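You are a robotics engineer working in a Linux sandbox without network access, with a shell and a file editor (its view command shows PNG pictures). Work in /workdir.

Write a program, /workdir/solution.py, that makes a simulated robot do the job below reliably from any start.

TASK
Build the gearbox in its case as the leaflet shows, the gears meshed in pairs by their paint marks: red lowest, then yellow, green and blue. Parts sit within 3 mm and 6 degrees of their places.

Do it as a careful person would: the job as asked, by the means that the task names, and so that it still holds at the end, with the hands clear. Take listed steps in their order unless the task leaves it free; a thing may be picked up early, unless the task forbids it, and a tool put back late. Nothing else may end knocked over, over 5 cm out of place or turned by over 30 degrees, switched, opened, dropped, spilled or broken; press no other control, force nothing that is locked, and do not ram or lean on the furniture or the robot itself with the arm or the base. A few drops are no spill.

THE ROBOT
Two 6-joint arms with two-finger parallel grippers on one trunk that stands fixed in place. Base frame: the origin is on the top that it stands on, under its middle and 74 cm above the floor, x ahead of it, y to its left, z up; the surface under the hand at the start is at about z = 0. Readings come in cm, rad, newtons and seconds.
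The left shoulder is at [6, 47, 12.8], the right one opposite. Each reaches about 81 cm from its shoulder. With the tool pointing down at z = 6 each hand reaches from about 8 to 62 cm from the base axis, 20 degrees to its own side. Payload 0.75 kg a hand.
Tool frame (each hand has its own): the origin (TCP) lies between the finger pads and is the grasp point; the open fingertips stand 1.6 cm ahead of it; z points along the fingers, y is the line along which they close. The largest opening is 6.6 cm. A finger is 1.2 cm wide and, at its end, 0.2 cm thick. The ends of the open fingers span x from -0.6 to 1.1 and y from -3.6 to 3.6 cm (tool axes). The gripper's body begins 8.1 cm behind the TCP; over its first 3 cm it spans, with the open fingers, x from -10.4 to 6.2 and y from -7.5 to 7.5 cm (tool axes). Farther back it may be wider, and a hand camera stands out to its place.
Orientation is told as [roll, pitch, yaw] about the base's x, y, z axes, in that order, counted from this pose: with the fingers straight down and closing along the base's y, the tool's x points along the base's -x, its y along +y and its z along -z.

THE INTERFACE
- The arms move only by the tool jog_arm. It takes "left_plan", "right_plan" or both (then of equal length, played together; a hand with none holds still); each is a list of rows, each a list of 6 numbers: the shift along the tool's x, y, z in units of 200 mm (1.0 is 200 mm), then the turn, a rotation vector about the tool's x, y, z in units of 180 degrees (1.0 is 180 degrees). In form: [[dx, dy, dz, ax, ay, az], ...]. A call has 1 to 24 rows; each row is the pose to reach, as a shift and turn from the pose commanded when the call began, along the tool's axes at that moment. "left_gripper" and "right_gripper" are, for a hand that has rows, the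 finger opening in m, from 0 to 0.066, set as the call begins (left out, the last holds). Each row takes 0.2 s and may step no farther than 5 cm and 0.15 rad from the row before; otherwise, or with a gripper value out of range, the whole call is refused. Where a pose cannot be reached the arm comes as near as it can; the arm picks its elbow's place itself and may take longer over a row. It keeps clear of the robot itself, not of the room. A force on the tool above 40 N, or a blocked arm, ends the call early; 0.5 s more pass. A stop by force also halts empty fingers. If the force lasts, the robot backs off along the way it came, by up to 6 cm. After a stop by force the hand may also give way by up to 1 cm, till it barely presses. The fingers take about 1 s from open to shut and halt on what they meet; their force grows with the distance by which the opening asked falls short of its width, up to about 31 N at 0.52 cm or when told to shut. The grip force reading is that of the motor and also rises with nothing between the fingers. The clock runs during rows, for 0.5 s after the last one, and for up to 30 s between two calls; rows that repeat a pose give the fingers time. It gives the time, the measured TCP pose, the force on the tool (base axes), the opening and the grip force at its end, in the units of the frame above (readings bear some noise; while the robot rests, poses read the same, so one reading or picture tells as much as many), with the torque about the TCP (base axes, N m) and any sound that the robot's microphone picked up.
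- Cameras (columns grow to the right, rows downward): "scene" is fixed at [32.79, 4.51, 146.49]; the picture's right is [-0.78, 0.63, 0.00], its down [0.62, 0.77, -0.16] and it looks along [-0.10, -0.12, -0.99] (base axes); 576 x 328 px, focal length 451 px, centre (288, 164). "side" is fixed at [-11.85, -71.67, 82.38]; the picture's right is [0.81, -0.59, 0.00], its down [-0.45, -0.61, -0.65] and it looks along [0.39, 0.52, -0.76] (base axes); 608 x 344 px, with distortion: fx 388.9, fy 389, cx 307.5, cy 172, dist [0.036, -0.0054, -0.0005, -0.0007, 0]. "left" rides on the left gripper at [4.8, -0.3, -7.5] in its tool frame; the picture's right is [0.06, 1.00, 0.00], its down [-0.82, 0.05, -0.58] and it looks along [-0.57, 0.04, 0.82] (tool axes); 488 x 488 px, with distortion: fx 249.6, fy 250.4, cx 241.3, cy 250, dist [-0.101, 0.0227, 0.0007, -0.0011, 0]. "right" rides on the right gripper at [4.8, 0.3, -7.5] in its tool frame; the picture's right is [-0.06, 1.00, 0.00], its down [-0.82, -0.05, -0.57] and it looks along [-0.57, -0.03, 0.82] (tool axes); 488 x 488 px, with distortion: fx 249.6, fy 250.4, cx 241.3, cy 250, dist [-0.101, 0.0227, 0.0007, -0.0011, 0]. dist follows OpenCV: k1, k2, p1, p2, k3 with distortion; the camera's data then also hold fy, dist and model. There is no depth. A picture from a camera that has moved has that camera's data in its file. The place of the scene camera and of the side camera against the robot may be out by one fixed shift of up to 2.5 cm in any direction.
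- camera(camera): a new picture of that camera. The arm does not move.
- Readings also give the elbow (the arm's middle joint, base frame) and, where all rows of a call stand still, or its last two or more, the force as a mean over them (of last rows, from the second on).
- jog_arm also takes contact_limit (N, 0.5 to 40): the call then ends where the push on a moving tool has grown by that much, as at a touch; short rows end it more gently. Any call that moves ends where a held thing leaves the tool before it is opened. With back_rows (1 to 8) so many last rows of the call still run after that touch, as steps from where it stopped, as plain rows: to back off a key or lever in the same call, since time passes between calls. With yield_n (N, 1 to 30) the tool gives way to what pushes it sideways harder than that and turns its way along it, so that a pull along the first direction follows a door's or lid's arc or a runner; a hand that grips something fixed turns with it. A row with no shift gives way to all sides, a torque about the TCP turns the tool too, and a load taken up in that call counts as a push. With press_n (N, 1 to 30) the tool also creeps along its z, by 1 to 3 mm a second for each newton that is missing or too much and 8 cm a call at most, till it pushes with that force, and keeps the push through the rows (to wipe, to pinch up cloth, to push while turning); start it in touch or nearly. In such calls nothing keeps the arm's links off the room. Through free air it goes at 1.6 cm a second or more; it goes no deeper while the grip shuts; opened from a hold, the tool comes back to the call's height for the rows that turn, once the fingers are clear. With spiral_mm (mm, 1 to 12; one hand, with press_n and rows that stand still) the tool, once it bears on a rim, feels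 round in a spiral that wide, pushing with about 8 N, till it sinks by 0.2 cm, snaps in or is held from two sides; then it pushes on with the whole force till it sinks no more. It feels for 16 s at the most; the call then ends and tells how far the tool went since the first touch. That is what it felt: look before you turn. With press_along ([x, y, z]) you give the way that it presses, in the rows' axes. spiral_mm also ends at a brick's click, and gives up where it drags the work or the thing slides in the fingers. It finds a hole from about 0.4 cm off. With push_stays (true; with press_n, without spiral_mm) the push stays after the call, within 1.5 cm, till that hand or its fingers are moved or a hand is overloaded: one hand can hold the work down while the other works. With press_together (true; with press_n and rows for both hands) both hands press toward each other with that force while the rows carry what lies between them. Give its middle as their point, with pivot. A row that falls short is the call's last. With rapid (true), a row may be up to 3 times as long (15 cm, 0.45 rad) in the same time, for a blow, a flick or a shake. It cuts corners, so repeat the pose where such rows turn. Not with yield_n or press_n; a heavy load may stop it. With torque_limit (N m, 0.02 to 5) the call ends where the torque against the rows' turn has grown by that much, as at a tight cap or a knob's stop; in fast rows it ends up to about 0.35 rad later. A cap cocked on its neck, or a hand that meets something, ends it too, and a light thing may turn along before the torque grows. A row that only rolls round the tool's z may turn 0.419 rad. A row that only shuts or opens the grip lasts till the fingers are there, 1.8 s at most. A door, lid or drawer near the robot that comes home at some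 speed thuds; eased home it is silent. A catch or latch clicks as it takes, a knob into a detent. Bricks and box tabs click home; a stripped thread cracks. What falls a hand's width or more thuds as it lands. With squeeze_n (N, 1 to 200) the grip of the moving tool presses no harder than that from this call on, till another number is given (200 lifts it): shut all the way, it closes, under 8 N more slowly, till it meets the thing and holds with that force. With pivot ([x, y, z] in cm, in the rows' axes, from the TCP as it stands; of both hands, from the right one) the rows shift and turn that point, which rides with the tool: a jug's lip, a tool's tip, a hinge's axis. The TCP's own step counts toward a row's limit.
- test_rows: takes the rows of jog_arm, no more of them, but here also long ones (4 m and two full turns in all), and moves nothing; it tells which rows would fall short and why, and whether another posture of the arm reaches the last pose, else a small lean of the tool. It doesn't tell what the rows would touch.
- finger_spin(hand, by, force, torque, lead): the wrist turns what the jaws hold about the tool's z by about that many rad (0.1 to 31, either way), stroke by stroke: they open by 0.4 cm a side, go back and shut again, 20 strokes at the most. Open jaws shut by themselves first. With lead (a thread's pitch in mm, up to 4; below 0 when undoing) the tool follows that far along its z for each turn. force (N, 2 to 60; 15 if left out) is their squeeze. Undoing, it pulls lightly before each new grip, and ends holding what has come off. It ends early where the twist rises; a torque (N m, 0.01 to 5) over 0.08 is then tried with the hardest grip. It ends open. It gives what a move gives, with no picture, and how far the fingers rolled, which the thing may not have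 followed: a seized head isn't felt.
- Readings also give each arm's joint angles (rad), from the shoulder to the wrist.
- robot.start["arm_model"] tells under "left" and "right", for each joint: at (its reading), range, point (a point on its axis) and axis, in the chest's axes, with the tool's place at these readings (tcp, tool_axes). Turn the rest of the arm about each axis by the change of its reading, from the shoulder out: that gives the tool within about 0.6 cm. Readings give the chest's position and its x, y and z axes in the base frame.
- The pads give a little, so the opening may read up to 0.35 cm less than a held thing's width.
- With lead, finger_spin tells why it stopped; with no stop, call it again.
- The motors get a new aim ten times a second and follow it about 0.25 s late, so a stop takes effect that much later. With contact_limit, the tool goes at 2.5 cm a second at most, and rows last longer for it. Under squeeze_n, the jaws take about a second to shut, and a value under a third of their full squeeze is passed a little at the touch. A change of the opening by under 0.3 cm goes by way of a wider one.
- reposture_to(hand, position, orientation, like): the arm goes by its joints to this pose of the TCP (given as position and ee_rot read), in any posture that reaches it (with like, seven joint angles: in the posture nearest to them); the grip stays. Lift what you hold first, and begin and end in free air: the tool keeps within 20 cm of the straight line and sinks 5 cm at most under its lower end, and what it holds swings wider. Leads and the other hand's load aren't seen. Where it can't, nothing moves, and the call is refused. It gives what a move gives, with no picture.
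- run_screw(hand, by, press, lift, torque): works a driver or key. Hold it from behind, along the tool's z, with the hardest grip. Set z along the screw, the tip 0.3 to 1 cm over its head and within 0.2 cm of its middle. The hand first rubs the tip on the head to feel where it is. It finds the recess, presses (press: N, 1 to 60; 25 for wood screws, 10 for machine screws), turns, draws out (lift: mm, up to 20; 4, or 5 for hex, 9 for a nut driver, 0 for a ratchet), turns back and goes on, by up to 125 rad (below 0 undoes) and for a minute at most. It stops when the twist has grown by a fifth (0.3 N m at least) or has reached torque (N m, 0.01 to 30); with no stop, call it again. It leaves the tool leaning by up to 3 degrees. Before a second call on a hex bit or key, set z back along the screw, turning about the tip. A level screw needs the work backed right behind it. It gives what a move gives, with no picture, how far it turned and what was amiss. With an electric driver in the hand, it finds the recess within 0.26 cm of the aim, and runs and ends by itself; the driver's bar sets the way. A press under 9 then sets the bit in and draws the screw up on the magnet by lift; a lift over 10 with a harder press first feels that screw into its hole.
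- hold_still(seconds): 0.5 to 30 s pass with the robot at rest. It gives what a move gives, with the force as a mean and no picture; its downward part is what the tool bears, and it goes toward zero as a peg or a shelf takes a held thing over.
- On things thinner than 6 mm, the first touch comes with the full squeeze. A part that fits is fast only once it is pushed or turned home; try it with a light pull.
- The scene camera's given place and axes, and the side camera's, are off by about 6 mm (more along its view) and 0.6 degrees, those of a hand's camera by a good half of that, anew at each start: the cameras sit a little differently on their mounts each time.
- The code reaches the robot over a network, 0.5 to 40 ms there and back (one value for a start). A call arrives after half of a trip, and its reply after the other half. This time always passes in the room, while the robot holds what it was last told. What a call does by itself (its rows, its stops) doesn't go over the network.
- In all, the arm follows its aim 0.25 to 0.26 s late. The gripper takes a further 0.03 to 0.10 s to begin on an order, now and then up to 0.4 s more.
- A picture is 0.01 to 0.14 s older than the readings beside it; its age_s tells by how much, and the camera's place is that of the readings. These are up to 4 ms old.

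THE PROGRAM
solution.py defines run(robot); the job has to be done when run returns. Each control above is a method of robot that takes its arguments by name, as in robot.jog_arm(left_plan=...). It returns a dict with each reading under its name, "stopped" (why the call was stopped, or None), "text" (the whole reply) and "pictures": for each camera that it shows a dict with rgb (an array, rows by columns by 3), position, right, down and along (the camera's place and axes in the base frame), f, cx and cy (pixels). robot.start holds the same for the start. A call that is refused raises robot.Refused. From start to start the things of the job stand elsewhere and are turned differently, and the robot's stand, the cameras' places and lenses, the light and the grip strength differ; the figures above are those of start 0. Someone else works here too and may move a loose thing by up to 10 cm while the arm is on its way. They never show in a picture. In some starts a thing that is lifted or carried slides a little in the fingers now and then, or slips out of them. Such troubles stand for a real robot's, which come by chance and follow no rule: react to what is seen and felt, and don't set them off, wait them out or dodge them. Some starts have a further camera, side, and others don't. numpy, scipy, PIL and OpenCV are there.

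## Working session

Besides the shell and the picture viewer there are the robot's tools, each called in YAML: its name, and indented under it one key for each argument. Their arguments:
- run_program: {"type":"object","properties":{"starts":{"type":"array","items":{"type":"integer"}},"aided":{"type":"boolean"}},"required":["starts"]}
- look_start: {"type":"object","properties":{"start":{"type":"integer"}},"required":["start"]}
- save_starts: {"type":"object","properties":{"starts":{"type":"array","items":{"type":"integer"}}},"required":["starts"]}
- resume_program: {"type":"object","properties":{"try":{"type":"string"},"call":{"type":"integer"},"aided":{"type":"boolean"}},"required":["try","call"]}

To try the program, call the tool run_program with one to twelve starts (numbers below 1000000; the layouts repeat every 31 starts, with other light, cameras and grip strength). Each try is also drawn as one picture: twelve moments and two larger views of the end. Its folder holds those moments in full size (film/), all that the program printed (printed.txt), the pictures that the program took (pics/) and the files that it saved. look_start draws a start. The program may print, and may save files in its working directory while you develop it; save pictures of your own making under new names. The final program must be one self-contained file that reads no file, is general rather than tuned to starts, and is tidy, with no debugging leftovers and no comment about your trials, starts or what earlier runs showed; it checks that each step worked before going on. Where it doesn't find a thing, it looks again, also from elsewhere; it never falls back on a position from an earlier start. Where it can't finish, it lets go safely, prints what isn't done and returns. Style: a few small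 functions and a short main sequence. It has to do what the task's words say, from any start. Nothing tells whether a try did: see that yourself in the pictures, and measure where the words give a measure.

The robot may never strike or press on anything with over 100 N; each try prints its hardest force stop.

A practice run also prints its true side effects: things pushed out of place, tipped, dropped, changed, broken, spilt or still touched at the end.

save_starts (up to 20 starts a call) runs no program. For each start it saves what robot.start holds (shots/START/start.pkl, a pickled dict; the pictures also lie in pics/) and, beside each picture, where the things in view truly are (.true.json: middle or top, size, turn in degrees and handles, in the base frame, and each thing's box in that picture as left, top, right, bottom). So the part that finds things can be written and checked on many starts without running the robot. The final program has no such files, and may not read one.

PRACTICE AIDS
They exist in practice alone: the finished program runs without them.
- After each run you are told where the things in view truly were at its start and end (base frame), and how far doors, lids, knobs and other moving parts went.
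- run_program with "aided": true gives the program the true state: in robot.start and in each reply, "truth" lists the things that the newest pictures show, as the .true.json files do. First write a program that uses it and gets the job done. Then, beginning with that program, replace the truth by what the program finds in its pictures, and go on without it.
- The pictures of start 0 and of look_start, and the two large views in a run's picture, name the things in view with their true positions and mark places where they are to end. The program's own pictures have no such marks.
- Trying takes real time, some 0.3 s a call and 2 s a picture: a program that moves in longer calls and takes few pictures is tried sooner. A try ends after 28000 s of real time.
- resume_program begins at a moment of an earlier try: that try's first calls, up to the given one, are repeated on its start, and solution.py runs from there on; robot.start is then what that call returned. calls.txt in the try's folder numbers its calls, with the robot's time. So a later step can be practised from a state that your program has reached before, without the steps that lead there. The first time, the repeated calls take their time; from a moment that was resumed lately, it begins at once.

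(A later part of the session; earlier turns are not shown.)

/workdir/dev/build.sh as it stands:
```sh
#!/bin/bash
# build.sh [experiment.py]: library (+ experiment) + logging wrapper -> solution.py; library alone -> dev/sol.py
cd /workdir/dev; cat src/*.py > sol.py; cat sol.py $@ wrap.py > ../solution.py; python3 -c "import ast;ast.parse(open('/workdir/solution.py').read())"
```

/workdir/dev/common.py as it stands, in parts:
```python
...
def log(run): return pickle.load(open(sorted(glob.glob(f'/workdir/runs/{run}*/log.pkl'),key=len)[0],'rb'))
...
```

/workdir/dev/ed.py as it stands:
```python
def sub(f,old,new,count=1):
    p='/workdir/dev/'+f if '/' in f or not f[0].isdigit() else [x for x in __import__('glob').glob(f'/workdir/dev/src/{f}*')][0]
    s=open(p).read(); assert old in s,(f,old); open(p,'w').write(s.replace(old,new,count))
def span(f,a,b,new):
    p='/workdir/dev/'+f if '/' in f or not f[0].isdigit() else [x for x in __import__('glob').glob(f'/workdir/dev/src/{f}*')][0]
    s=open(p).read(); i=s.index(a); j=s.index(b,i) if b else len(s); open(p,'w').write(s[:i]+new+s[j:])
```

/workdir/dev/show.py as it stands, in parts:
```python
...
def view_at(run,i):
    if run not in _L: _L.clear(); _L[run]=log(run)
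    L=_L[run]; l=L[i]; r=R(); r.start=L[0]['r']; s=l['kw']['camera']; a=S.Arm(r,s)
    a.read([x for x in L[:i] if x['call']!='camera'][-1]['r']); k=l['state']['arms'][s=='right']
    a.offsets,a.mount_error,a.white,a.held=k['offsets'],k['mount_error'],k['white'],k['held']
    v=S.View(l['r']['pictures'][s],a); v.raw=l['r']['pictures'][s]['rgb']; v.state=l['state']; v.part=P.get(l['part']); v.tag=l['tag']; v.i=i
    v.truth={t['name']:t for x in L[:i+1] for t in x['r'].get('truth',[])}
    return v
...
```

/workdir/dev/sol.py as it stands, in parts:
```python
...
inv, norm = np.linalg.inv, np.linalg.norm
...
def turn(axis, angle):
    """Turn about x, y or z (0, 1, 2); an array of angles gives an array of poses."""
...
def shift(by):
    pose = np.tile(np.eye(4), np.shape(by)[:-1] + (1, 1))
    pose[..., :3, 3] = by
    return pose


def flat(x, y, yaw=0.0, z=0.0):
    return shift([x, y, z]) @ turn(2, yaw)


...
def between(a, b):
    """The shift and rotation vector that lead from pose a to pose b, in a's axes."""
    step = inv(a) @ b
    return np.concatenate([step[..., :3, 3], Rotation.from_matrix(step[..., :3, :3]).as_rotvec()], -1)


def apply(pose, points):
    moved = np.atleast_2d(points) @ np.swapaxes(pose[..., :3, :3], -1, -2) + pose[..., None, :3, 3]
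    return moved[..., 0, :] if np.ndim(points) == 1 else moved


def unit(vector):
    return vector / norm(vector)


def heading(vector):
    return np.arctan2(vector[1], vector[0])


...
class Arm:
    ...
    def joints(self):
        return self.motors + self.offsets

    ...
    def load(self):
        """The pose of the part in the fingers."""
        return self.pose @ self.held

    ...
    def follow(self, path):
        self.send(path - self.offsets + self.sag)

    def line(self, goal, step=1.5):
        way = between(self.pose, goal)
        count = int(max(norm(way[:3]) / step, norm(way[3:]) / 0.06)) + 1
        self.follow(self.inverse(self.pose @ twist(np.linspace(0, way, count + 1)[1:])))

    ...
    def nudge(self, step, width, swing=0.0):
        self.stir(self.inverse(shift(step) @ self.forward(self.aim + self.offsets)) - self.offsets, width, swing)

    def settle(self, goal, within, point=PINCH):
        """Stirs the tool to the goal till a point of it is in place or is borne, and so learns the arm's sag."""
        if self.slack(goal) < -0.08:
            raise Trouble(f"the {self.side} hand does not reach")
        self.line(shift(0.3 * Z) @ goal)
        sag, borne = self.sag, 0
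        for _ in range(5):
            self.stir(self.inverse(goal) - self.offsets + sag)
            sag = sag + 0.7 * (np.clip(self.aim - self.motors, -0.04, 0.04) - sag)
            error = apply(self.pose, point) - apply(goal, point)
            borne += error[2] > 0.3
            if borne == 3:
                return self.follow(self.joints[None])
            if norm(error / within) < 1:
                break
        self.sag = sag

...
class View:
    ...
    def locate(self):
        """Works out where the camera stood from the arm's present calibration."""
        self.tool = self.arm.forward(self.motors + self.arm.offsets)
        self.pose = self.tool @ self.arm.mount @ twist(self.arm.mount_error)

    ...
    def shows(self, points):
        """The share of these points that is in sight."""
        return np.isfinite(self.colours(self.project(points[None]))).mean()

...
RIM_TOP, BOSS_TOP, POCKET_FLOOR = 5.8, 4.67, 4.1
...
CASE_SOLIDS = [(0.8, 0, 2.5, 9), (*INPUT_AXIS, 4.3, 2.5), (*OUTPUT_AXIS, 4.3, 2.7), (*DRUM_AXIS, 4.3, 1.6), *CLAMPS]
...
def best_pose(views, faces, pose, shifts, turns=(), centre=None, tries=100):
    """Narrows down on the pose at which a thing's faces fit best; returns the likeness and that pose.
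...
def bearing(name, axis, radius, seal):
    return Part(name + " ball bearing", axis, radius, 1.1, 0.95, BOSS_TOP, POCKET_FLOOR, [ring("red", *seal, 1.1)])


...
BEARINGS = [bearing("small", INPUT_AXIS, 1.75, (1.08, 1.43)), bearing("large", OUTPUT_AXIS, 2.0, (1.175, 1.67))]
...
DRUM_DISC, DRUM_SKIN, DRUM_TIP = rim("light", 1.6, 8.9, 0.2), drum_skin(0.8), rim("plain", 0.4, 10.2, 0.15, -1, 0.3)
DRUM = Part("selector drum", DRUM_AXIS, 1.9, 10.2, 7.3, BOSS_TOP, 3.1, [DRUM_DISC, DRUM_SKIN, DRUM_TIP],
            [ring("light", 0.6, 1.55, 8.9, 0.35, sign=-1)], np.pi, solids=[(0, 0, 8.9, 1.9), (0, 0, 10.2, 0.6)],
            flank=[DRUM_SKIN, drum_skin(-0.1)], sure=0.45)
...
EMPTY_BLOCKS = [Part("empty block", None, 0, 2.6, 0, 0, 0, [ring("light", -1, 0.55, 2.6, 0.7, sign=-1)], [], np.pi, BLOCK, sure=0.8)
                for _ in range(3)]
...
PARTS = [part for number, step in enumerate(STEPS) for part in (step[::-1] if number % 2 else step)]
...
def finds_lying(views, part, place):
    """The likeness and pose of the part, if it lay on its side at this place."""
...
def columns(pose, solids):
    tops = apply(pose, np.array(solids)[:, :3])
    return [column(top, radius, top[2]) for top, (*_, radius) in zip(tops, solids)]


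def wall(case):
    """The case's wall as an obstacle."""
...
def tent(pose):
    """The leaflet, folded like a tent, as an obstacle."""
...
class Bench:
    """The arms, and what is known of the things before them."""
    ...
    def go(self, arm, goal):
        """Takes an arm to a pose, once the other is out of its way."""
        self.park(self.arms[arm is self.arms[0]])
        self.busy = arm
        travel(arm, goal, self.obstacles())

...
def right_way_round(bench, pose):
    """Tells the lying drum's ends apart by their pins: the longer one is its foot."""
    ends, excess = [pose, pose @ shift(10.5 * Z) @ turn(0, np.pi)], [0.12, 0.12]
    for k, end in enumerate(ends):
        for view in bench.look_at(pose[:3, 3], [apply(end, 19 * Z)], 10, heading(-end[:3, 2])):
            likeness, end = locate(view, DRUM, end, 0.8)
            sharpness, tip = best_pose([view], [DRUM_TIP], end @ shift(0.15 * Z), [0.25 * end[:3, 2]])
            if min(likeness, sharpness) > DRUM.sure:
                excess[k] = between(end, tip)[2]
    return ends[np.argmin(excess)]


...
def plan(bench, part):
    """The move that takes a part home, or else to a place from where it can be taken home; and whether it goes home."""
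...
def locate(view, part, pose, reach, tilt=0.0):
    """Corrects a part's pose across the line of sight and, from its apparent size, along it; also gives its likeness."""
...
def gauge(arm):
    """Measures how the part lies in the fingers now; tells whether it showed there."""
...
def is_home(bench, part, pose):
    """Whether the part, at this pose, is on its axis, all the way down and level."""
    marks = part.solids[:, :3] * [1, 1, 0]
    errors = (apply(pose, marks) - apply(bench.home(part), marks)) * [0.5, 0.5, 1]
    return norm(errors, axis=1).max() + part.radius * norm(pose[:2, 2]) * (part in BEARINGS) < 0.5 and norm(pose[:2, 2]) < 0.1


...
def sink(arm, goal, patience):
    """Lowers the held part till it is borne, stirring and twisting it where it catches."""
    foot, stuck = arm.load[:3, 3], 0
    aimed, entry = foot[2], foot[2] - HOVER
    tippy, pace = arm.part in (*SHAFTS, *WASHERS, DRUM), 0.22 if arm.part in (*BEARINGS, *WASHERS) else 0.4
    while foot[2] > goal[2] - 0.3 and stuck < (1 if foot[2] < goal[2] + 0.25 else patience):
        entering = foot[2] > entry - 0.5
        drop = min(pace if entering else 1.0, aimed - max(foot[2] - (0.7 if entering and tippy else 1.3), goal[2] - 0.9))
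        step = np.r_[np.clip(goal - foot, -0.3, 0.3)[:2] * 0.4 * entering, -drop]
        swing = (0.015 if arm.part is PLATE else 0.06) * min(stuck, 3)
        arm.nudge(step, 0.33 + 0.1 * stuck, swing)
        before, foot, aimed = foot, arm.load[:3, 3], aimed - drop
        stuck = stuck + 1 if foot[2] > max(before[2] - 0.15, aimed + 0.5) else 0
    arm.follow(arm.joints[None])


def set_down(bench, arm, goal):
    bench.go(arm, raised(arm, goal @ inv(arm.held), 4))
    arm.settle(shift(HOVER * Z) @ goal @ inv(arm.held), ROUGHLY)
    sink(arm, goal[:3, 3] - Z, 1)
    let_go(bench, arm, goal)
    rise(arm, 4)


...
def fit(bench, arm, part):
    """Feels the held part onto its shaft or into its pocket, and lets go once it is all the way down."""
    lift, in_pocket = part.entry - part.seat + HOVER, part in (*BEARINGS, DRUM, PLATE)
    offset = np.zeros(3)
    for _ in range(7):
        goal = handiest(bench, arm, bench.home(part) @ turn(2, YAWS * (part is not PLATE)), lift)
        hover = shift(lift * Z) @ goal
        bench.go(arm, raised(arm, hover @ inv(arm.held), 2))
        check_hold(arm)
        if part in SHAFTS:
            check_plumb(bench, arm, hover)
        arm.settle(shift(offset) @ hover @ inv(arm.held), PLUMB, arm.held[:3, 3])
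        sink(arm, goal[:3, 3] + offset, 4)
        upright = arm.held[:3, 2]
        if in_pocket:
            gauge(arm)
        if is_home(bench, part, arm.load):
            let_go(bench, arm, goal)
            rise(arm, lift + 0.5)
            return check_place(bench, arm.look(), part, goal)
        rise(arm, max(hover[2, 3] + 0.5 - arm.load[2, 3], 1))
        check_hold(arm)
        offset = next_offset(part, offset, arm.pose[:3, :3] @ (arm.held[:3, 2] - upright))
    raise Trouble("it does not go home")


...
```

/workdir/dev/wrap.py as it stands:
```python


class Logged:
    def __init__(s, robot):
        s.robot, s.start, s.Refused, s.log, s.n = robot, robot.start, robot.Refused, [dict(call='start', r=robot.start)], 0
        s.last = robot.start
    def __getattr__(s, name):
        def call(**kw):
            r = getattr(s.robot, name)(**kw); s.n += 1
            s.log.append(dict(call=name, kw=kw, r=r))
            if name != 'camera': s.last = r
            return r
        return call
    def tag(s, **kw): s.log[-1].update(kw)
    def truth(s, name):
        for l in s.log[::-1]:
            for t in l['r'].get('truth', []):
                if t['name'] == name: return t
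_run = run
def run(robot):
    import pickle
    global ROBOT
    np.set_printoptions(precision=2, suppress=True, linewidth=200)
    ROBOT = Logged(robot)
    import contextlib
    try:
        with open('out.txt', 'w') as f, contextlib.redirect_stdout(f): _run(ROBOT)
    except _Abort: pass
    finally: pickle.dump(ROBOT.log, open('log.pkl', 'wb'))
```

```bash
cd /workdir; grep -v "see \|closed\|settle" runs/029_start53/out.txt | cut -c1-200 | sed 's/  */ /g'
```

```text
resuming ('027_start53', 135) large ball bearing
[0 217s] plan right lean -0.2 roll -0.8 cost 1.1 home
TRY (0, 0) over 0.59
[30 269s] sink [1.26 0.64 0.51 0.61 0.3 0.29 0.27 0.26 0.22] T[42.0, -2.1, 5.0] tilt 9 z[4.0, 5.9]
 tip 4.90 over 0.49 [-0. -0.16 0. ]
[32 271s] push T[42.0, -2.2, 5.0] tilt 7 z[4.1, 5.9] tip 4.97
[33 273s] push T[42.0, -2.2, 4.9] tilt 7 z[4.0, 5.8] tip 4.79
[34 275s] push T[42.0, -2.2, 4.9] tilt 8 z[4.0, 5.8] tip 4.79
[49 301s] sink [2.08 1.87 1.54 1.5 1.42 1.41 1.39] T[33.6, -22.5, 0.6] tilt 0 z[0.0, 1.1]
[51 303s] plan right lean -0.2 roll -0.8 cost 1.1 home
TRY (0.15, 0) over 0.72
[79 346s] sink [1.3 0.98 1.08 0.54 0.57 0.45 0.37 0.36 0.36] T[42.0, -1.9, 5.1] tilt 12 z[3.9, 6.2]
 tip 5.17 over 0.62 [-0.01 -0.22 0. ]
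[81 349s] push T[42.0, -2.3, 5.1] tilt 12 z[4.0, 6.3] tip 5.21
[82 351s] push T[42.0, -2.2, 4.9] tilt 6 z[4.0, 5.7] tip 4.92
[83 353s] push T[42.0, -2.2, 4.8] tilt 3 z[4.1, 5.4] tip 4.80
[99 381s] sink [2.13 1.92 1.68 1.47 1.26 1.11 1.09 1.07] T[33.6, -22.7, 0.6] tilt 0 z[0.0, 1.1]
[101 383s] plan right lean -0.2 roll -0.8 cost 1.1 home
TRY (-0.2, 0) over 0.79
[129 426s] sink [ 0.69 1.09 0.83 0.47 0.5 0.2 0.05 -0.01 -0.02 -0.02] T[42.0, -2.2, 4.7] tilt 0 z[4.1, 5.2]
 tip 4.85 over 0.78 [-0.01 -0.01 0. ]
[144 453s] sink [2.01 1.95 1.72 1.46 1.2 1.08 1.08 1.04] T[33.6, -22.7, 0.6] tilt 0 z[0.0, 1.1]
[146 455s] plan right lean -0.2 roll -0.8 cost 1.1 home
TRY (0, 0.15) over 0.58
[172 495s] sink [0.92 0.7 0.74 0.55 0.34 0.26 0.24 0.22] T[42.0, -2.2, 4.9] tilt 8 z[4.0, 5.8]
 tip 4.90 over 0.50 [-0. -0.14 0. ]
[174 497s] push T[42.0, -2.2, 4.9] tilt 5 z[4.1, 5.7] tip 4.82
[175 499s] push T[42.0, -2.2, 4.9] tilt 6 z[4.0, 5.7] tip 4.79
[176 501s] push T[42.0, -2.2, 4.9] tilt 6 z[4.0, 5.7] tip 4.79
[193 531s] sink [1.92 1.69 1.57 1.36 1.25 0.99 0.94 0.92 0.89] T[33.6, -22.8, 0.6] tilt 0 z[0.0, 1.1]
[195 534s] plan right lean -0.2 roll -0.8 cost 1.1 home
TRY (0, -0.15) over 0.70
[220 570s] sink [0.99 0.68 0.65 0.46 0.33 0.27 0.26 0.24] T[42.0, -2.1, 5.0] tilt 10 z[4.0, 5.9]
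 tip 5.03 over 0.58 [ 0.01 -0.17 0. ]
[222 573s] push T[42.0, -2.2, 4.9] tilt 9 z[4.0, 5.9] tip 4.98
[223 575s] push T[42.0, -2.2, 4.7] tilt 2 z[4.1, 5.4] tip 4.80
[224 577s] push T[42.0, -2.2, 4.7] tilt 3 z[4.1, 5.4] tip 4.79
[240 605s] sink [2.05 1.76 1.63 1.37 1.13 1.02 1.02 1.01] T[33.5, -22.6, 0.6] tilt 0 z[0.0, 1.1]
[242 608s] plan right lean -0.2 roll -0.8 cost 1.1 home
TRY (0, 0) over 0.68
[269 648s] sink [1.15 0.84 0.59 0.57 0.44 0.42 0.32 0.31 0.22] T[42.0, -2.2, 4.9] tilt 8 z[4.1, 5.8]
 tip 5.01 over 0.60 [-0.02 -0.14 0. ]
[271 651s] push T[42.0, -2.2, 4.9] tilt 5 z[4.2, 5.7] tip 5.01
[272 653s] push T[42.0, -2.2, 4.8] tilt 3 z[4.1, 5.4] tip 4.80
[273 655s] push T[42.0, -2.2, 4.8] tilt 4 z[4.1, 5.5] tip 4.80
[290 685s] sink [1.86 1.69 1.4 1.25 1.06 1.03 1. 0.99] T[33.6, -22.6, 0.6] tilt 0 z[0.0, 1.1]
[292 687s] plan right lean -0.2 roll -0.8 cost 1.1 home
TRY (0.1, 0.1) over 0.57
[319 729s] sink [0.83 0.66 0.61 0.51 0.33 0.34 0.31 0.29 0.22] T[42.0, -2.1, 5.0] tilt 9 z[4.1, 5.8]
 tip 4.86 over 0.46 [-0.01 -0.18 0. ]
[321 731s] push T[42.0, -2.2, 5.0] tilt 9 z[4.1, 5.8] tip 4.85
[322 733s] push T[42.0, -2.2, 4.9] tilt 9 z[4.1, 5.8] tip 4.79
[323 735s] push T[42.0, -2.2, 5.0] tilt 9 z[4.0, 5.9] tip 4.79
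[339 763s] sink [2.06 1.81 1.6 1.3 1.16 1.06 1.04 1.02] T[33.5, -22.7, 0.6] tilt 0 z[0.0, 1.1]
[341 765s] plan right lean -0.2 roll -0.8 cost 1.1 home
TRY (0, 0) over 0.71
[368 806s] sink [0.97 1.1 0.73 0.53 0.48 0.35 0.31 0.29 0.19] T[42.0, -2.2, 4.9] tilt 9 z[4.0, 5.9]
 tip 4.99 over 0.59 [-0. -0.15 0. ]
[370 809s] push T[42.0, -2.2, 5.0] tilt 9 z[4.1, 5.9] tip 5.06
[371 811s] push T[42.0, -2.2, 4.8] tilt 3 z[4.1, 5.5] tip 4.79
[372 813s] push T[42.0, -2.2, 4.8] tilt 4 z[4.0, 5.5] tip 4.79
[389 843s] sink [1.97 1.85 1.56 1.38 1.19 1.1 1.09 1.05 1.04] T[33.6, -22.6, 0.6] tilt 0 z[0.0, 1.1]
```

```bash
cd /workdir/dev; python3 - <<'EOF'
from ed import *
sub('50', 'radius, 1.1, 0.95, BOSS_TOP', 'radius, 1.1, 1.2, BOSS_TOP')
sub('80', '''def set_down(''', '''def ease_in(arm, goal):
    """Slides a bearing that has tipped into its pocket toward its low side; tells whether it is in far enough to be let go."""
    low_side = arm.load[:3, 2] * [1, 1, 0]
    if norm(low_side) > 0.06:
        for drop in (0, 0.7, 0.5):
            arm.nudge(0.25 * unit(low_side) - drop * Z, 0.33)
        arm.relax()
        gauge(arm)
    return arm.load[2, 3] < goal[2, 3] + 0.35 and norm(arm.load[:2, 2]) < 0.18


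def set_down(''')
sub('80', '''    arm.follow(arm.joints[None])
''', '''    arm.relax()
''')
sub('20', 'return self.follow(self.joints[None])', 'return self.relax()')
sub('20', '''    def line(self''', '''    def relax(self):
        """Aims at where the arm is, so that it no longer presses on anything."""
        self.follow(self.joints[None])

    def line(self''')
sub('80', '''        if is_home(bench, part, arm.load):
            let_go''', '''        if is_home(bench, part, arm.load) or part in BEARINGS and ease_in(arm, goal):
            let_go''')
EOF
cd /workdir/runs; cat > /workdir/dev/blk.sh <<'EOF'
#!/bin/bash
awk -v p="===== $2" 'index($0,"=====")&&f{exit} index($0,p){f=1} f' /workdir/runs/$1/out.txt | cut -c1-170 | sed 's/  */ /g'
EOF
chmod +x /workdir/dev/blk.sh; /workdir/dev/blk.sh 027_start55 "selector" | awk '/see fit/{n++; if(n%3!=2) next} 1' | head -90
```

```text
[645 1056s] ===== selector drum T[67.2, 29.2, 1.9] tilt 90 z[-0.4, 4.1]
[645 1056s] plan left lean 0.9 roll -1.6 cost 6.3 home
 see hover 0.52 [ 0.09 0.09 -0.04] [-0.78 0. -0. ]
[652 1070s] settle 2 [-0.05 0.04 0.03] T[67.2, 29.2, 1.9] tilt 90 z[-0.4, 4.1]
 see hover 0.52 [ 0. -0. -0.01] [-0.74 -0. -0. ]
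[656 1076s] settle 2 [-0. 0.01 -0.08] T[67.2, 29.2, 1.9] tilt 90 z[-0.4, 4.1]
 see hover 0.62 [-0.18 0. 0.02] [-0.88 0. -0. ]
[658 1077s] closed 3.7 T[67.2, 29.2, 1.9] tilt 90 z[-0.4, 4.1]
 see hover 0.55 [ 0.16 -0.05 -0. ] [-0.72 -0. 0.04]
 see hover 0.68 [-0.14 -0.02 0.12] [-0.04 -0.12 0. ]
 see hover 0.68 [-0.12 -0.01 0.1 ] [-0.04 -0.11 0. ]
 see fit 0.67 [-0.12 -0. -0.19] [ 0. 0.03 -0.09]
[667 1097s] settle 3 [-0.05 -0.02 -0.2 ] T[47.4, 0.4, 10.8] tilt 176 z[5.6, 16.0]
[678 1119s] sink [2.02 1.79 1.85 1.48 1.48 1.47 1.47 0.59 0.28 0.18] T[47.6, 0.8, 8.5] tilt 180 z[3.4, 13.6]
 see fit 0.65 [ 0.01 -0.01 0.18] [-0.02 -0.11 -0.26]
 see fit 0.65 [-0. 0.02 -0.02] [ 0.01 0.02 -0.08]
 see fit 0.62 [ 0.01 -0.02 0.01] [-0. 0. 0.52]
[685 1129s] settle 1 [ 0.01 -0.09 0.09] T[47.2, 0.2, 10.9] tilt 174 z[5.6, 16.2]
[694 1146s] sink [2.61 2. 1.97 1.67 1.62 1.61 1.63 1.61] T[47.2, 0.2, 9.8] tilt 172 z[4.5, 15.1]
 see fit 0.63 [-0.05 -0. -0.04] [-0. 0.01 -0.04]
 see fit 0.63 [ 0.04 -0.01 0.02] [0.01 0.01 0.83]
 see fit 0.64 [-0.04 0. -0.06] [ 0. 0.01 -0.02]
[701 1156s] settle 1 [-0.05 -0.01 0.12] T[47.2, 0.0, 11.0] tilt 174 z[5.7, 16.3]
[716 1187s] sink [2.7 1.98 1.88 1.61 1.63 1.61 1.61 1.34 0.91 0.58 0.59 0.6 0.59 0.61] T[47.2, -0.3, 8.9] tilt 162 z[3.4, 14.5]
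 see fit 0.66 [ 0.01 -0.03 -0.23] [-0.01 0.23 0.07]
 see fit 0.67 [0.03 0. 0.03] [-0.32 -0.02 -1.23]
 see fit 0.73 [0. 0. 0.03] [ 0.01 -0.04 0.6 ]
[723 1197s] settle 1 [ 0.03 -0.1 0.18] T[47.5, 0.5, 11.1] tilt 175 z[5.9, 16.4]
[732 1215s] sink [1.95 1.85 1.84 1.47 1.48 1.47 1.49 1.48] T[47.3, 0.6, 9.8] tilt 174 z[4.5, 15.1]
 see fit 0.71 [-0.01 -0.02 -0.01] [ 0.04 -0.02 1.19]
 see fit 0.72 [-0.03 0. -0.05] [-0.03 0.03 -1.22]
 see fit 0.73 [0. 0.03 0. ] [ 0.01 0.04 -1.3 ]
[740 1227s] settle 2 [ 0.05 0. -0.36] T[47.2, 0.4, 10.6] tilt 175 z[5.3, 15.9]
[748 1242s] sink [2.21 1.55 1.49 1.49 1.49 1.5 1.5 ] T[47.3, 0.4, 9.8] tilt 174 z[4.5, 15.1]
 see fit 0.71 [-0.01 0.01 0.01] [-0.01 0. -0.85]
 see fit 0.72 [-0. 0.02 -0. ] [-0.02 0.02 -1.04]
 see fit 0.72 [0.02 0.02 0.01] [ 0. 0.01 -1.72]
[757 1256s] settle 3 [-0.05 0.01 0. ] T[47.5, 0.4, 11.0] tilt 175 z[5.7, 16.2]
[766 1274s] sink [2.14 1.98 1.51 1.52 1.51 1.48 1.51 1.51] T[47.5, 0.2, 9.8] tilt 174 z[4.5, 15.1]
 see fit 0.71 [-0.01 0.01 0.02] [-0.03 -0. -1.3 ]
 see fit 0.71 [0. 0.01 0.02] [-0.02 -0. -0.88]
 see fit 0.73 [ 0.03 -0.01 0.03] [ 0. -0.04 1.39]
[774 1286s] settle 2 [-0.06 -0.05 -0.1 ] T[47.2, 0.7, 10.9] tilt 175 z[5.6, 16.1]
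[783 1304s] sink [2.42 2.13 1.65 1.47 1.48 1.47 1.48 1.46] T[47.3, 0.7, 9.8] tilt 174 z[4.5, 15.1]
 see fit 0.71 [-0.04 0. -0.05] [-0. 0.01 -0.23]
 see fit 0.72 [-0.06 0.01 -0.1 ] [-0. 0.01 -0.23]
The selector drum: it does not go home.
[787 1309s] closed 3.7 T[47.0, 0.9, 10.2] tilt 174 z[4.9, 15.5]
[793 1324s] settle 2 [0.01 0.05 0.2 ] T[13.3, -1.4, 6.4] tilt 176 z[1.2, 11.7]
[799 1336s] sink [1.87 1.49 1.11 1.02 1.01] T[13.4, -1.5, 5.1] tilt 175 z[-0.1, 10.4]
[801 1338s] plan left lean -0.4 roll -0.8 cost 4.1 home
 see hover 0.08 [-0.55 -0.04 0.28] [ 0. 0. -0.47]
The selector drum: it is no longer where it was.
[826 1380s] find sd at [13.83 -1.18 0. ] 6 0.44 [12.2 -2.3 1.9] [0.76 0.66 0. ] T[17.9, 2.9, 1.9] tilt 90 z[-0.6, 4.5]
[845 1409s] find sd at [43.37 0.3 4. ] 6 0.26 [37.47 -7.42 1.9 ] [0.73 0.69 0. ] T[17.9, 2.9, 1.9] tilt 90 z[-0.6, 4.5]
[923 1530s] find sd at [15.5 1.75 2. ] 6 0.72 [14.02 -0.52 1.9 ] [0.78 0.63 0. ] T[17.9, 2.9, 1.9] tilt 90 z[-0.6, 4.5]
 see ends 0.54 [-0.1 -0.21 -0.08] [ 0.09 -0. 0. ]
 see ends 0.66 [-0.18 0. 0. ] 
 see ends 0.12 [-0.13 -0.25 -0.53] [ 0.03 0.02 -0. ]
 see ends 0.0 [ 0. 0. -0.] 
[932 1564s] drum [22.16 6.11 1.9 ] [-0.78 -0.63 -0. ] T[14.8, 5.1, 1.9] tilt 90 z[-0.4, 4.1]
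[932 1564s] stock; off: [('sd', array([22.16, 6.11, 1.9 ]))]
[932 1564s] plan left lean 0.9 roll -1.6 cost 6.6 home
 see hover 0.22 [-0.36 0.58 1.02] [-0.31 -0. -0. ]
The selector drum: it is no longer where it was.
```

```bash
cd /workdir/runs; for r in 027_start55 027_start36 022_start55 022_start36; do echo $r; grep -m8 "find sd\|see ends\|\] drum" $r/out.txt | head -6 | cut -c1-170 | sed 's/  */ /g'; done; /workdir/dev/blk.sh 027_start36 "selector" | awk '/see fit/{n++; if(n%3!=2) next} 1' | head -30; cat /workdir/dev/show.py
```

```text
027_start55
[117 176s] find sd at [63.5 30.25 2. ] 6 0.75 [62.22 31.06 1.9 ] [ 0.97 -0.26 0. ] T[67.2, 29.2, 1.9] tilt 90 z[-0.4, 4.1]
 see ends 0.57 [ 0.44 0.01 -0.5 ] [-0.71 -0.01 -0. ]
 see ends 0.51 [0.19 0. 0. ] 
[120 188s] drum [72.36 28.34 1.9 ] [-0.97 0.26 -0. ] T[67.2, 29.2, 1.9] tilt 90 z[-0.4, 4.1]
[826 1380s] find sd at [13.83 -1.18 0. ] 6 0.44 [12.2 -2.3 1.9] [0.76 0.66 0. ] T[17.9, 2.9, 1.9] tilt 90 z[-0.6, 4.5]
[845 1409s] find sd at [43.37 0.3 4. ] 6 0.26 [37.47 -7.42 1.9 ] [0.73 0.69 0. ] T[17.9, 2.9, 1.9] tilt 90 z[-0.6, 4.5]
027_start36
[117 177s] find sd at [49.25 46.75 2. ] 6 0.71 [48.52 41.93 1.9 ] [0.11 0.99 0. ] T[49.4, 46.9, 1.9] tilt 90 z[-0.8, 4.5]
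 see ends 0.79 [ 0.02 -0.09 -0.17] [-0.01 0. -0. ]
 see ends 0.82 [ 0.14 -0. -0. ] 
 see ends 0.58 [ 0.08 -0.01 -0.22] [-0.82 -0. -0. ]
 see ends 0.67 [-0.19 -0. 0. ] 
[124 202s] drum [48.52 41.93 1.9 ] [0.11 0.99 0. ] T[49.4, 46.9, 1.9] tilt 90 z[-0.8, 4.5]
022_start55
[108 171s] find sd at [63.5 30.25 2. ] 3 0.75 [62.29 31.1 1.9 ] [ 0.97 -0.26 0. ] T[67.2, 29.2, 1.9] tilt 90 z[-0.4, 4.1]
 see ends 0.54 [ 0.09 -0.11 -0.11] [-0.89 -0.01 -0. ]
 see ends 0.54 [-0.21 -0. 0. ] 
[111 182s] drum [62.29 31.1 1.9 ] [ 0.97 -0.26 0. ] T[67.2, 29.2, 1.9] tilt 90 z[-0.4, 4.1]
[213 316s] find sd at [63.5 30.25 2. ] 3 0.77 [62.28 31.16 1.9 ] [ 0.96 -0.26 0. ] T[67.2, 29.2, 1.9] tilt 90 z[-0.4, 4.1]
 see ends 0.53 [ 0.16 -0.15 -0.14] [-0.81 -0. -0. ]
022_start36
[108 172s] find sd at [49.25 47.5 2. ] 3 0.72 [48.53 41.92 1.9 ] [0.11 0.99 0. ] T[49.4, 46.9, 1.9] tilt 90 z[-0.8, 4.5]
 see ends 0.79 [-0.05 -0.04 -0.14] [-0. 0. -0.]
 see ends 0.81 [ 0.16 -0. 0. ] 
 see ends 0.55 [-0.01 -0.1 -0.12] [-0.67 -0. 0. ]
 see ends 0.68 [-0.16 -0. -0. ] 
[115 196s] drum [48.53 41.92 1.9 ] [0.11 0.99 0. ] T[49.4, 46.9, 1.9] tilt 90 z[-0.8, 4.5]
[661 1068s] ===== selector drum T[49.4, 46.9, 1.9] tilt 90 z[-0.8, 4.5]
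[661 1068s] plan left lean 0.5 roll -1.4 cost 3.4 home
 see hover 0.83 [-0.02 -0.03 -0.14] [0.01 0. 0. ]
[667 1083s] settle 1 [0.18 0.15 0.08] T[49.4, 46.9, 1.9] tilt 90 z[-0.8, 4.5]
 see hover 0.79 [-0.01 0. -0.01] [ 0.09 0. -0. ]
[671 1088s] settle 2 [ 0.04 0.01 -0.07] T[49.4, 46.9, 1.9] tilt 90 z[-0.8, 4.5]
 see hover 0.7 [ 0.08 -0.02 0.04] [-0.28 -0. -0. ]
[673 1090s] closed 3.71 T[49.4, 46.9, 1.9] tilt 90 z[-0.8, 4.5]
 see hover 0.67 [-0.05 0.01 -0.02] [-0.15 -0. -0. ]
 see hover 0.67 [-0.01 0. -0.02] [-0.15 -0.03 0. ]
 see hover 0.68 [-0.03 0. -0.02] [-0.15 -0.03 0. ]
 see fit 0.63 [ 0. -0.02 -0.02] [-0. -0.01 -0.17]
[684 1115s] settle 5 [-0.01 0. -0.37] T[42.5, 5.8, 10.5] tilt 1 z[5.4, 15.6]
[724 1199s] sink [ 3.17 2.46 2.82 2.13 2.56 1.88 2.37 1.68 2.38 1.64 2.32 1.63 2.09 1.4 1.9 1.33 1.85 1.38 1.56 1.02 1.31 0.61 0.68 0. 0.47 
 -0.01 0.53 -0.01 0.26 -0.02 0.15] T[42.5, 5.8, 8.4] tilt 1 z[3.2, 13.5]
 see fit 0.64 [-0.03 -0.01 0.02] [-0. -0.03 -0.19]
[728 1203s] DONE sd T[42.6, 5.8, 8.2] tilt 0 z[3.1, 13.3]
"""show.py RUN:i ... : raw pictures with the finger mask outline and the model's points."""
from common import *; import sol as S, sys
class R: pass
P={p.name:p for p in S.PARTS}
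_L={}
def view_at(run,i):
    if run not in _L: _L.clear(); _L[run]=log(run)
    L=_L[run]; l=L[i]; r=R(); r.start=L[0]['r']; s=l['kw']['camera']; a=S.Arm(r,s)
    a.read([x for x in L[:i] if x['call']!='camera'][-1]['r']); k=l['state']['arms'][s=='right']
    a.offsets,a.mount_error,a.white,a.held=k['offsets'],k['mount_error'],k['white'],k['held']
    v=S.View(l['r']['pictures'][s],a); v.raw=l['r']['pictures'][s]['rgb']; v.state=l['state']; v.part=P.get(l['part']); v.tag=l['tag']; v.i=i
    v.truth={t['name']:t for x in L[:i+1] for t in x['r'].get('truth',[])}
    return v
def draw(v,pts=None,sc=1,box=(44,0,400)):
    im=v.raw.copy(); m=np.isnan(v.rgb[...,0]).astype(np.uint8); im[(cv2.dilate(m,np.ones((3,3)))-m)>0]=(0,255,255)
    x,y,w=box; im=cv2.resize(im[y:y+w,x:x+w],None,fx=sc,fy=sc,interpolation=cv2.INTER_CUBIC)
    if pts is not None:
        for u in (v.project(pts)-[x,y]+.5)*sc-.5: cv2.circle(im,tuple(np.round(u).astype(int).tolist()),1,(0,255,0),-1)
    return im
if __name__=='__main__':
    ims=[];lab=[]
    for a in sys.argv[1:]:
        run,ii=a.split(':')
        for i in ii.split(','):
            v=view_at(run,int(i)); ims.append(draw(v)); lab.append(f'{run} {i} {v.tag}')
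    mont(ims,min(4,len(ims)),labels=lab)
```

```bash
cd /workdir/dev; python3 show.py 027_start55:120,657,660 027_start36:121,124,672 2>&1 | tail -3; grep -n "camera" ../runs/027_start36/calls.txt | sed -n '50,56p' | tr '\n' ' '
```

```text
    L=_L[run]; l=L[i]; r=R(); r.start=L[0]['r']; s=l['kw']['camera']; a=S.Arm(r,s)
                                                   ~~~~~~~^^^^^^^^^^
KeyError: 'camera'
114:114 174.6 s camera 117:117 176.7 s camera 120:120 193.1 s camera 124:124 201.6 s camera 127:127 208.4 s camera 130:130 211.7 s camera 134:134 216.8 s camera 
```

```bash
cd /workdir/dev; grep "camera" ../runs/027_start55/calls.txt | awk '$1>105&&$1<125||$1>645&&$1<665{printf $1" "}'; python3 show.py 027_start55:117,120,649,657 027_start36:120,124 2>&1 | tail -3
```

```text
108 111 114 117 120 123 649 653 657 660 663 
```

View /workdir/pics/a.png

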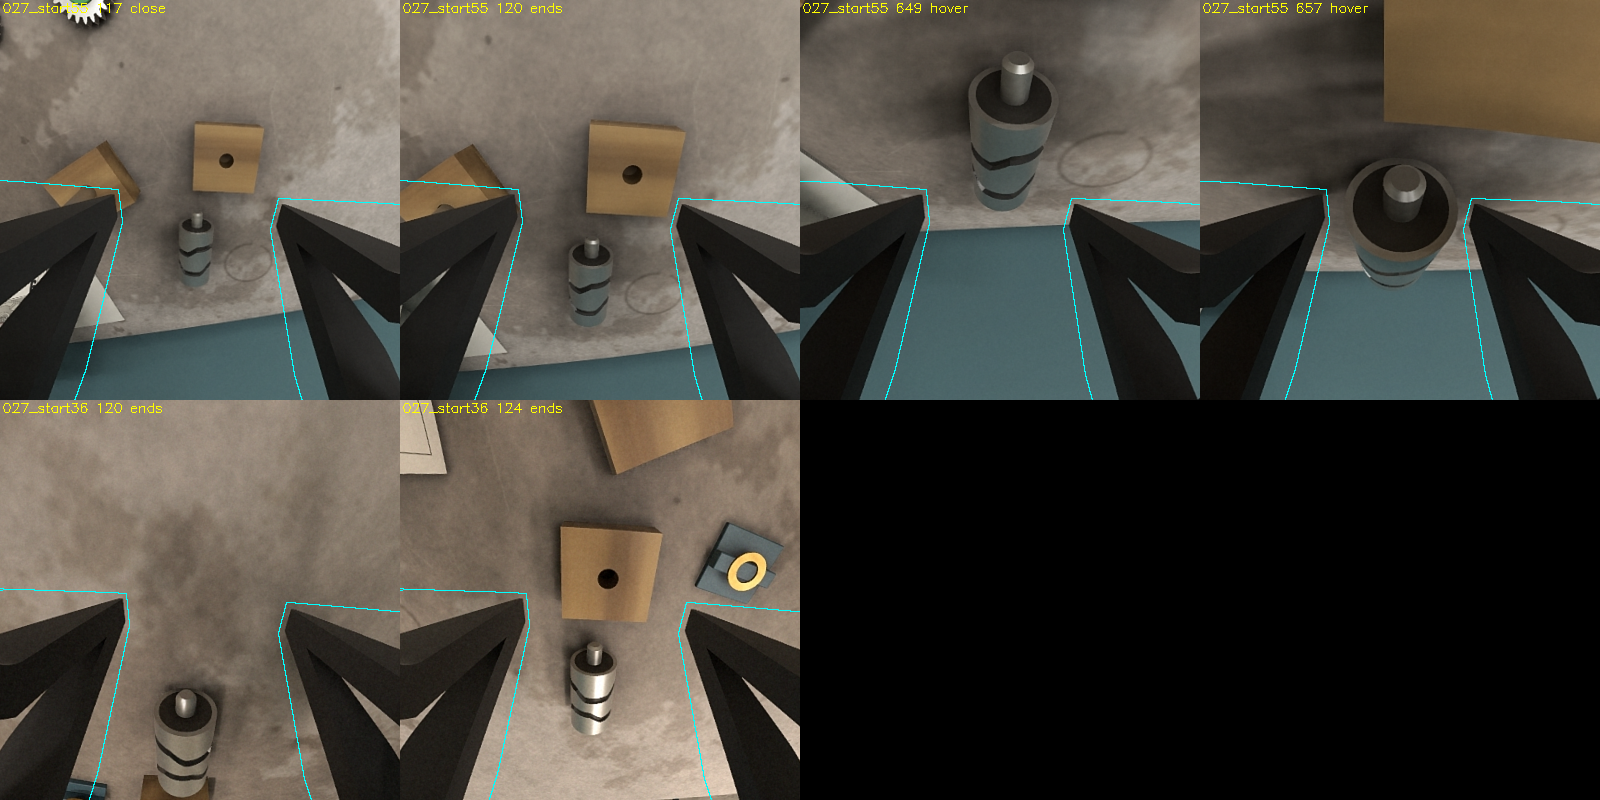

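```bash
cd /workdir/dev; cat > x21.py <<'EOF'
from show import *
np.set_printoptions(precision=2,suppress=True,linewidth=200)
from sol import *
for run,a,b,foot,ax in [('027_start55',100,121,[62.22,31.06],[.97,-.26]),('022_start55',100,112,[62.29,31.1],[.97,-.26]),('027_start36',100,125,[48.52,41.93],[.11,.99]),('022_start36',100,116,[48.52,41.93],[.11,.99]),('027_start55',905,929,[14.02,-.52],[.78,.63])]:
    L=log(run); V=[view_at(run,i) for i in range(a,b) if L[i].get('tag') in('close','ends')]
    pose=flat(*foot,heading(ax),1.9)@turn(1,np.pi/2)
    pose=max(finds_lying([v for v in V if v.tag=='close'],DRUM,apply(pose,5*Z)),key=lambda f:f[0])[1]
    if pose[:2,2]@ax<0: pose=pose@shift(10.5*Z)@turn(0,np.pi)
    for nm,end in zip(('top ','foot'),[pose, pose @ shift(10.5 * Z) @ turn(0, np.pi)]):
        out=[]
        for v in V:
            eye=apply(inv(end),v.pose[:3,3])-9*Z
            if unit(eye)[2]<0.3 or v.shows(apply(end,DRUM_DISC.points))<0.9: continue
            l,e=best_pose([v],[DRUM_DISC],end,[0.4*X,0.4*Y]); s,t=best_pose([v],[DRUM_TIP],e@shift(0.15*Z),[0.3*e[:3,2]])
            out.append(f"{v.tag[0]} d{norm(eye):.0f} c{unit(eye)[2]:.1f} {l:.2f}/{s:.2f} {between(e,t)[2]:+.2f}")
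        print(run,nm,' | '.join(out))
EOF
python3 x21.py
```

```text
027_start55 top  
027_start55 foot c d24 c0.3 0.68/0.50 +0.09 | c d26 c0.5 0.70/0.63 -0.08 | c d29 c0.5 0.68/0.47 +0.35 | c d28 c0.5 0.68/0.51 +0.32 | c d26 c0.4 0.71/0.46 +0.31 | c d27 c0.5 0.65/0.41 +0.35 | e d21 c0.6 0.66/0.44 +0.31
022_start55 top  
022_start55 foot c d21 c0.4 0.70/0.42 +0.31 | c d24 c0.5 0.72/0.50 +0.30 | c d24 c0.5 0.70/0.53 +0.32 | e d20 c0.6 0.60/0.55 +0.37
027_start36 top  e d15 c0.8 0.77/0.80 -0.01
027_start36 foot e d20 c0.6 0.66/0.67 +0.30
022_start36 top  e d15 c0.8 0.77/0.80 -0.03
022_start36 foot e d20 c0.6 0.66/0.71 +0.29
027_start55 top  e d14 c0.7 0.61/0.64 +0.31
027_start55 foot 
```

```bash
cd /workdir/dev; python3 - <<'EOF'
from ed import *
sub('70', '''            likeness, end = locate(view, DRUM, end, 0.8)
            sharpness, tip = best_pose([view], [DRUM_TIP], end @ shift(0.15 * Z), [0.25 * end[:3, 2]])
            if min(likeness, sharpness) > DRUM.sure:''', '''            likeness, end = best_pose([view], [DRUM_DISC], end, [0.4 * X, 0.4 * Y])
            sharpness, tip = best_pose([view], [DRUM_TIP], end @ shift(0.15 * Z), [0.3 * end[:3, 2]])
            if min(likeness, sharpness) > 0.35:''')
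sub('70', '[0.12, 0.12]', '[0.15, 0.15]')
EOF
./build.sh spy.py; cat > offl.py <<'EOF'
import pickle, numpy as np, sol
from sol import *
np.set_printoptions(precision=2,suppress=True,linewidth=200)
class R: pass
def bench_at(run,i):
    d=pickle.load(open('/workdir/dev/states.pkl','rb'))[(run,i)]; r=R(); r.start=d['start']; bench=Bench(r); s=d['state']
    for arm,k in zip(bench.arms,s['arms']): arm.offsets,arm.mount_error,arm.white,arm.sag,arm.aim=k['offsets'],k['mount_error'],k['white'],k['sag'],k['aim']; arm.motors=arm.aim-arm.sag
    P={p.name:p for p in PARTS+EMPTY_BLOCKS}
    bench.case=s['case']; bench.fixtures+=[wall(s['case']),*columns(s['case'],CASE_SOLIDS),tent(s['leaflet'])]
    bench.places={P[k]:v for k,v in s['places'].items()}; bench.holders={P[k]:v for k,v in s['holders'].items()}; bench.built=[P[k] for k in s['built']]
    return bench
EOF
python3 - <<'EOF'
from offl import *
b=bench_at('027_start55',645); b.places[DRUM]=b.places[DRUM]@shift(10.5*Z)@turn(0,np.pi)
try:
    m,h=plan(b,DRUM); print(m.cost,h,m.arm.side,m.grasp,m.goal)
except Trouble as t: print(t)
EOF
./blk.sh 027_start34 "bearing plate" | head -30
```

```text
no hand can take it to its place
[821 1287s] ===== bearing plate T[68.8, -22.9, 0.5] tilt 0 z[0.0, 0.9]
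[821 1287s] plan right lean -0.4 roll -1.0 cost 0.5 RELAY
 see hover 0.59 [-0.07 0.13 0.22] [0. 0. 0.01]
[827 1300s] settle 1 [-0.11 0.08 -0.16] T[68.8, -22.9, 0.5] tilt 0 z[0.0, 0.9]
 see hover 0.37 [-0.02 -0.02 0.02] [ 0. 0. -0.]
The bearing plate: it is no longer where it was.
[848 1317s] find bp at [ 64.03 -25.89 0. ] 6 0.50 [ 66.98 -25.01 0.02] [0. 0. 1.] T[68.8, -22.9, 0.5] tilt 0 z[0.0, 0.9]
[848 1317s] plan right lean -0.4 roll -1.4 cost 0.5 RELAY
 see hover 0.59 [-0.11 0.06 0.2 ] [0. 0. 0.]
[853 1353s] settle 1 [0.01 0.04 0.02] T[68.8, -22.9, 0.5] tilt 0 z[0.0, 0.9]
 see hover 0.39 [-0.13 0.01 0.03] [0. 0. 0.01]
The bearing plate: it is no longer where it was.
[874 1370s] find bp at [ 64.11 -26.02 0. ] 6 0.49 [ 66.93 -25.04 0.05] [0. 0. 1.] T[68.8, -22.9, 0.5] tilt 0 z[0.0, 0.9]
[893 1417s] find bp at [43.44 9.77 4. ] 6 0.18 [47.77 10.81 12.2 ] [0. 0. 1.] T[68.8, -22.9, 0.5] tilt 0 z[0.0, 0.9]
[970 1500s] find bp at [ 67.23 -24.78 0. ] 6 0.57 [ 66.91 -24.99 0.13] [0. 0. 1.] T[68.8, -22.9, 0.5] tilt 0 z[0.0, 0.9]
[970 1500s] stock; off: []
[970 1500s] plan right lean -0.4 roll -1.1 cost 0.5 RELAY
 see hover 0.57 [-0.02 0.01 0.07] [ 0. 0. -0.]
[975 1535s] settle 1 [-0.04 -0.13 -0.07] T[68.8, -22.9, 0.5] tilt 0 z[0.0, 0.9]
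 see hover 0.39 [-0.05 -0.02 0.04] [0. 0. 0.]
The bearing plate: it is no longer where it was.
```

```bash
cd /workdir/dev; grep "camera" ../runs/027_start34/calls.txt | awk '$1>820&&$1<856{printf $1" "}'; python3 show.py 027_start34:825,828,848,854 2>&1 | tail -3; for s in 36 42 44 46 48 49 51 52 53 54; do ./blk.sh 027_start$s "bearing plate" | grep "see" | awk '{printf $3" "}'; echo; done
```

```text
821 825 828 833 836 839 842 845 848 851 854 0.82 0.67 0.58 0.53 0.55 0.55 0.78 0.8 0.8 0.65 0.65 0.66 0.71 
0.85 0.81 0.77 0.77 0.78 0.78 0.75 0.75 0.75 0.77 0.78 0.78 0.67 
0.85 0.83 0.8 0.78 0.78 0.78 0.86 0.82 0.81 0.78 0.78 0.78 0.8 0.81 0.81 0.68 0.71 0.71 0.73 
0.73 0.88 0.89 0.84 0.84 0.83 0.71 0.71 0.71 0.66 0.69 0.68 0.68 
0.91 0.89 0.87 0.84 0.84 0.83 0.79 0.79 0.79 0.63 0.64 0.64 0.63 
0.91 0.88 0.85 0.82 0.82 0.82 0.82 0.82 0.82 0.67 0.72 0.71 0.74 
0.89 0.85 0.83 0.7 0.76 0.76 0.72 0.72 0.72 0.63 0.63 0.63 0.64 
0.91 0.86 0.82 0.8 0.8 0.79 0.81 0.81 0.81 0.7 0.72 0.72 0.76 
0.87 0.81 0.78 0.76 0.76 0.76 0.8 0.8 0.8 0.63 0.64 0.65 0.68 
0.83 0.73 0.68 0.68 0.68 0.68 0.81 0.81 0.81 0.65 0.66 0.66 0.67 
```

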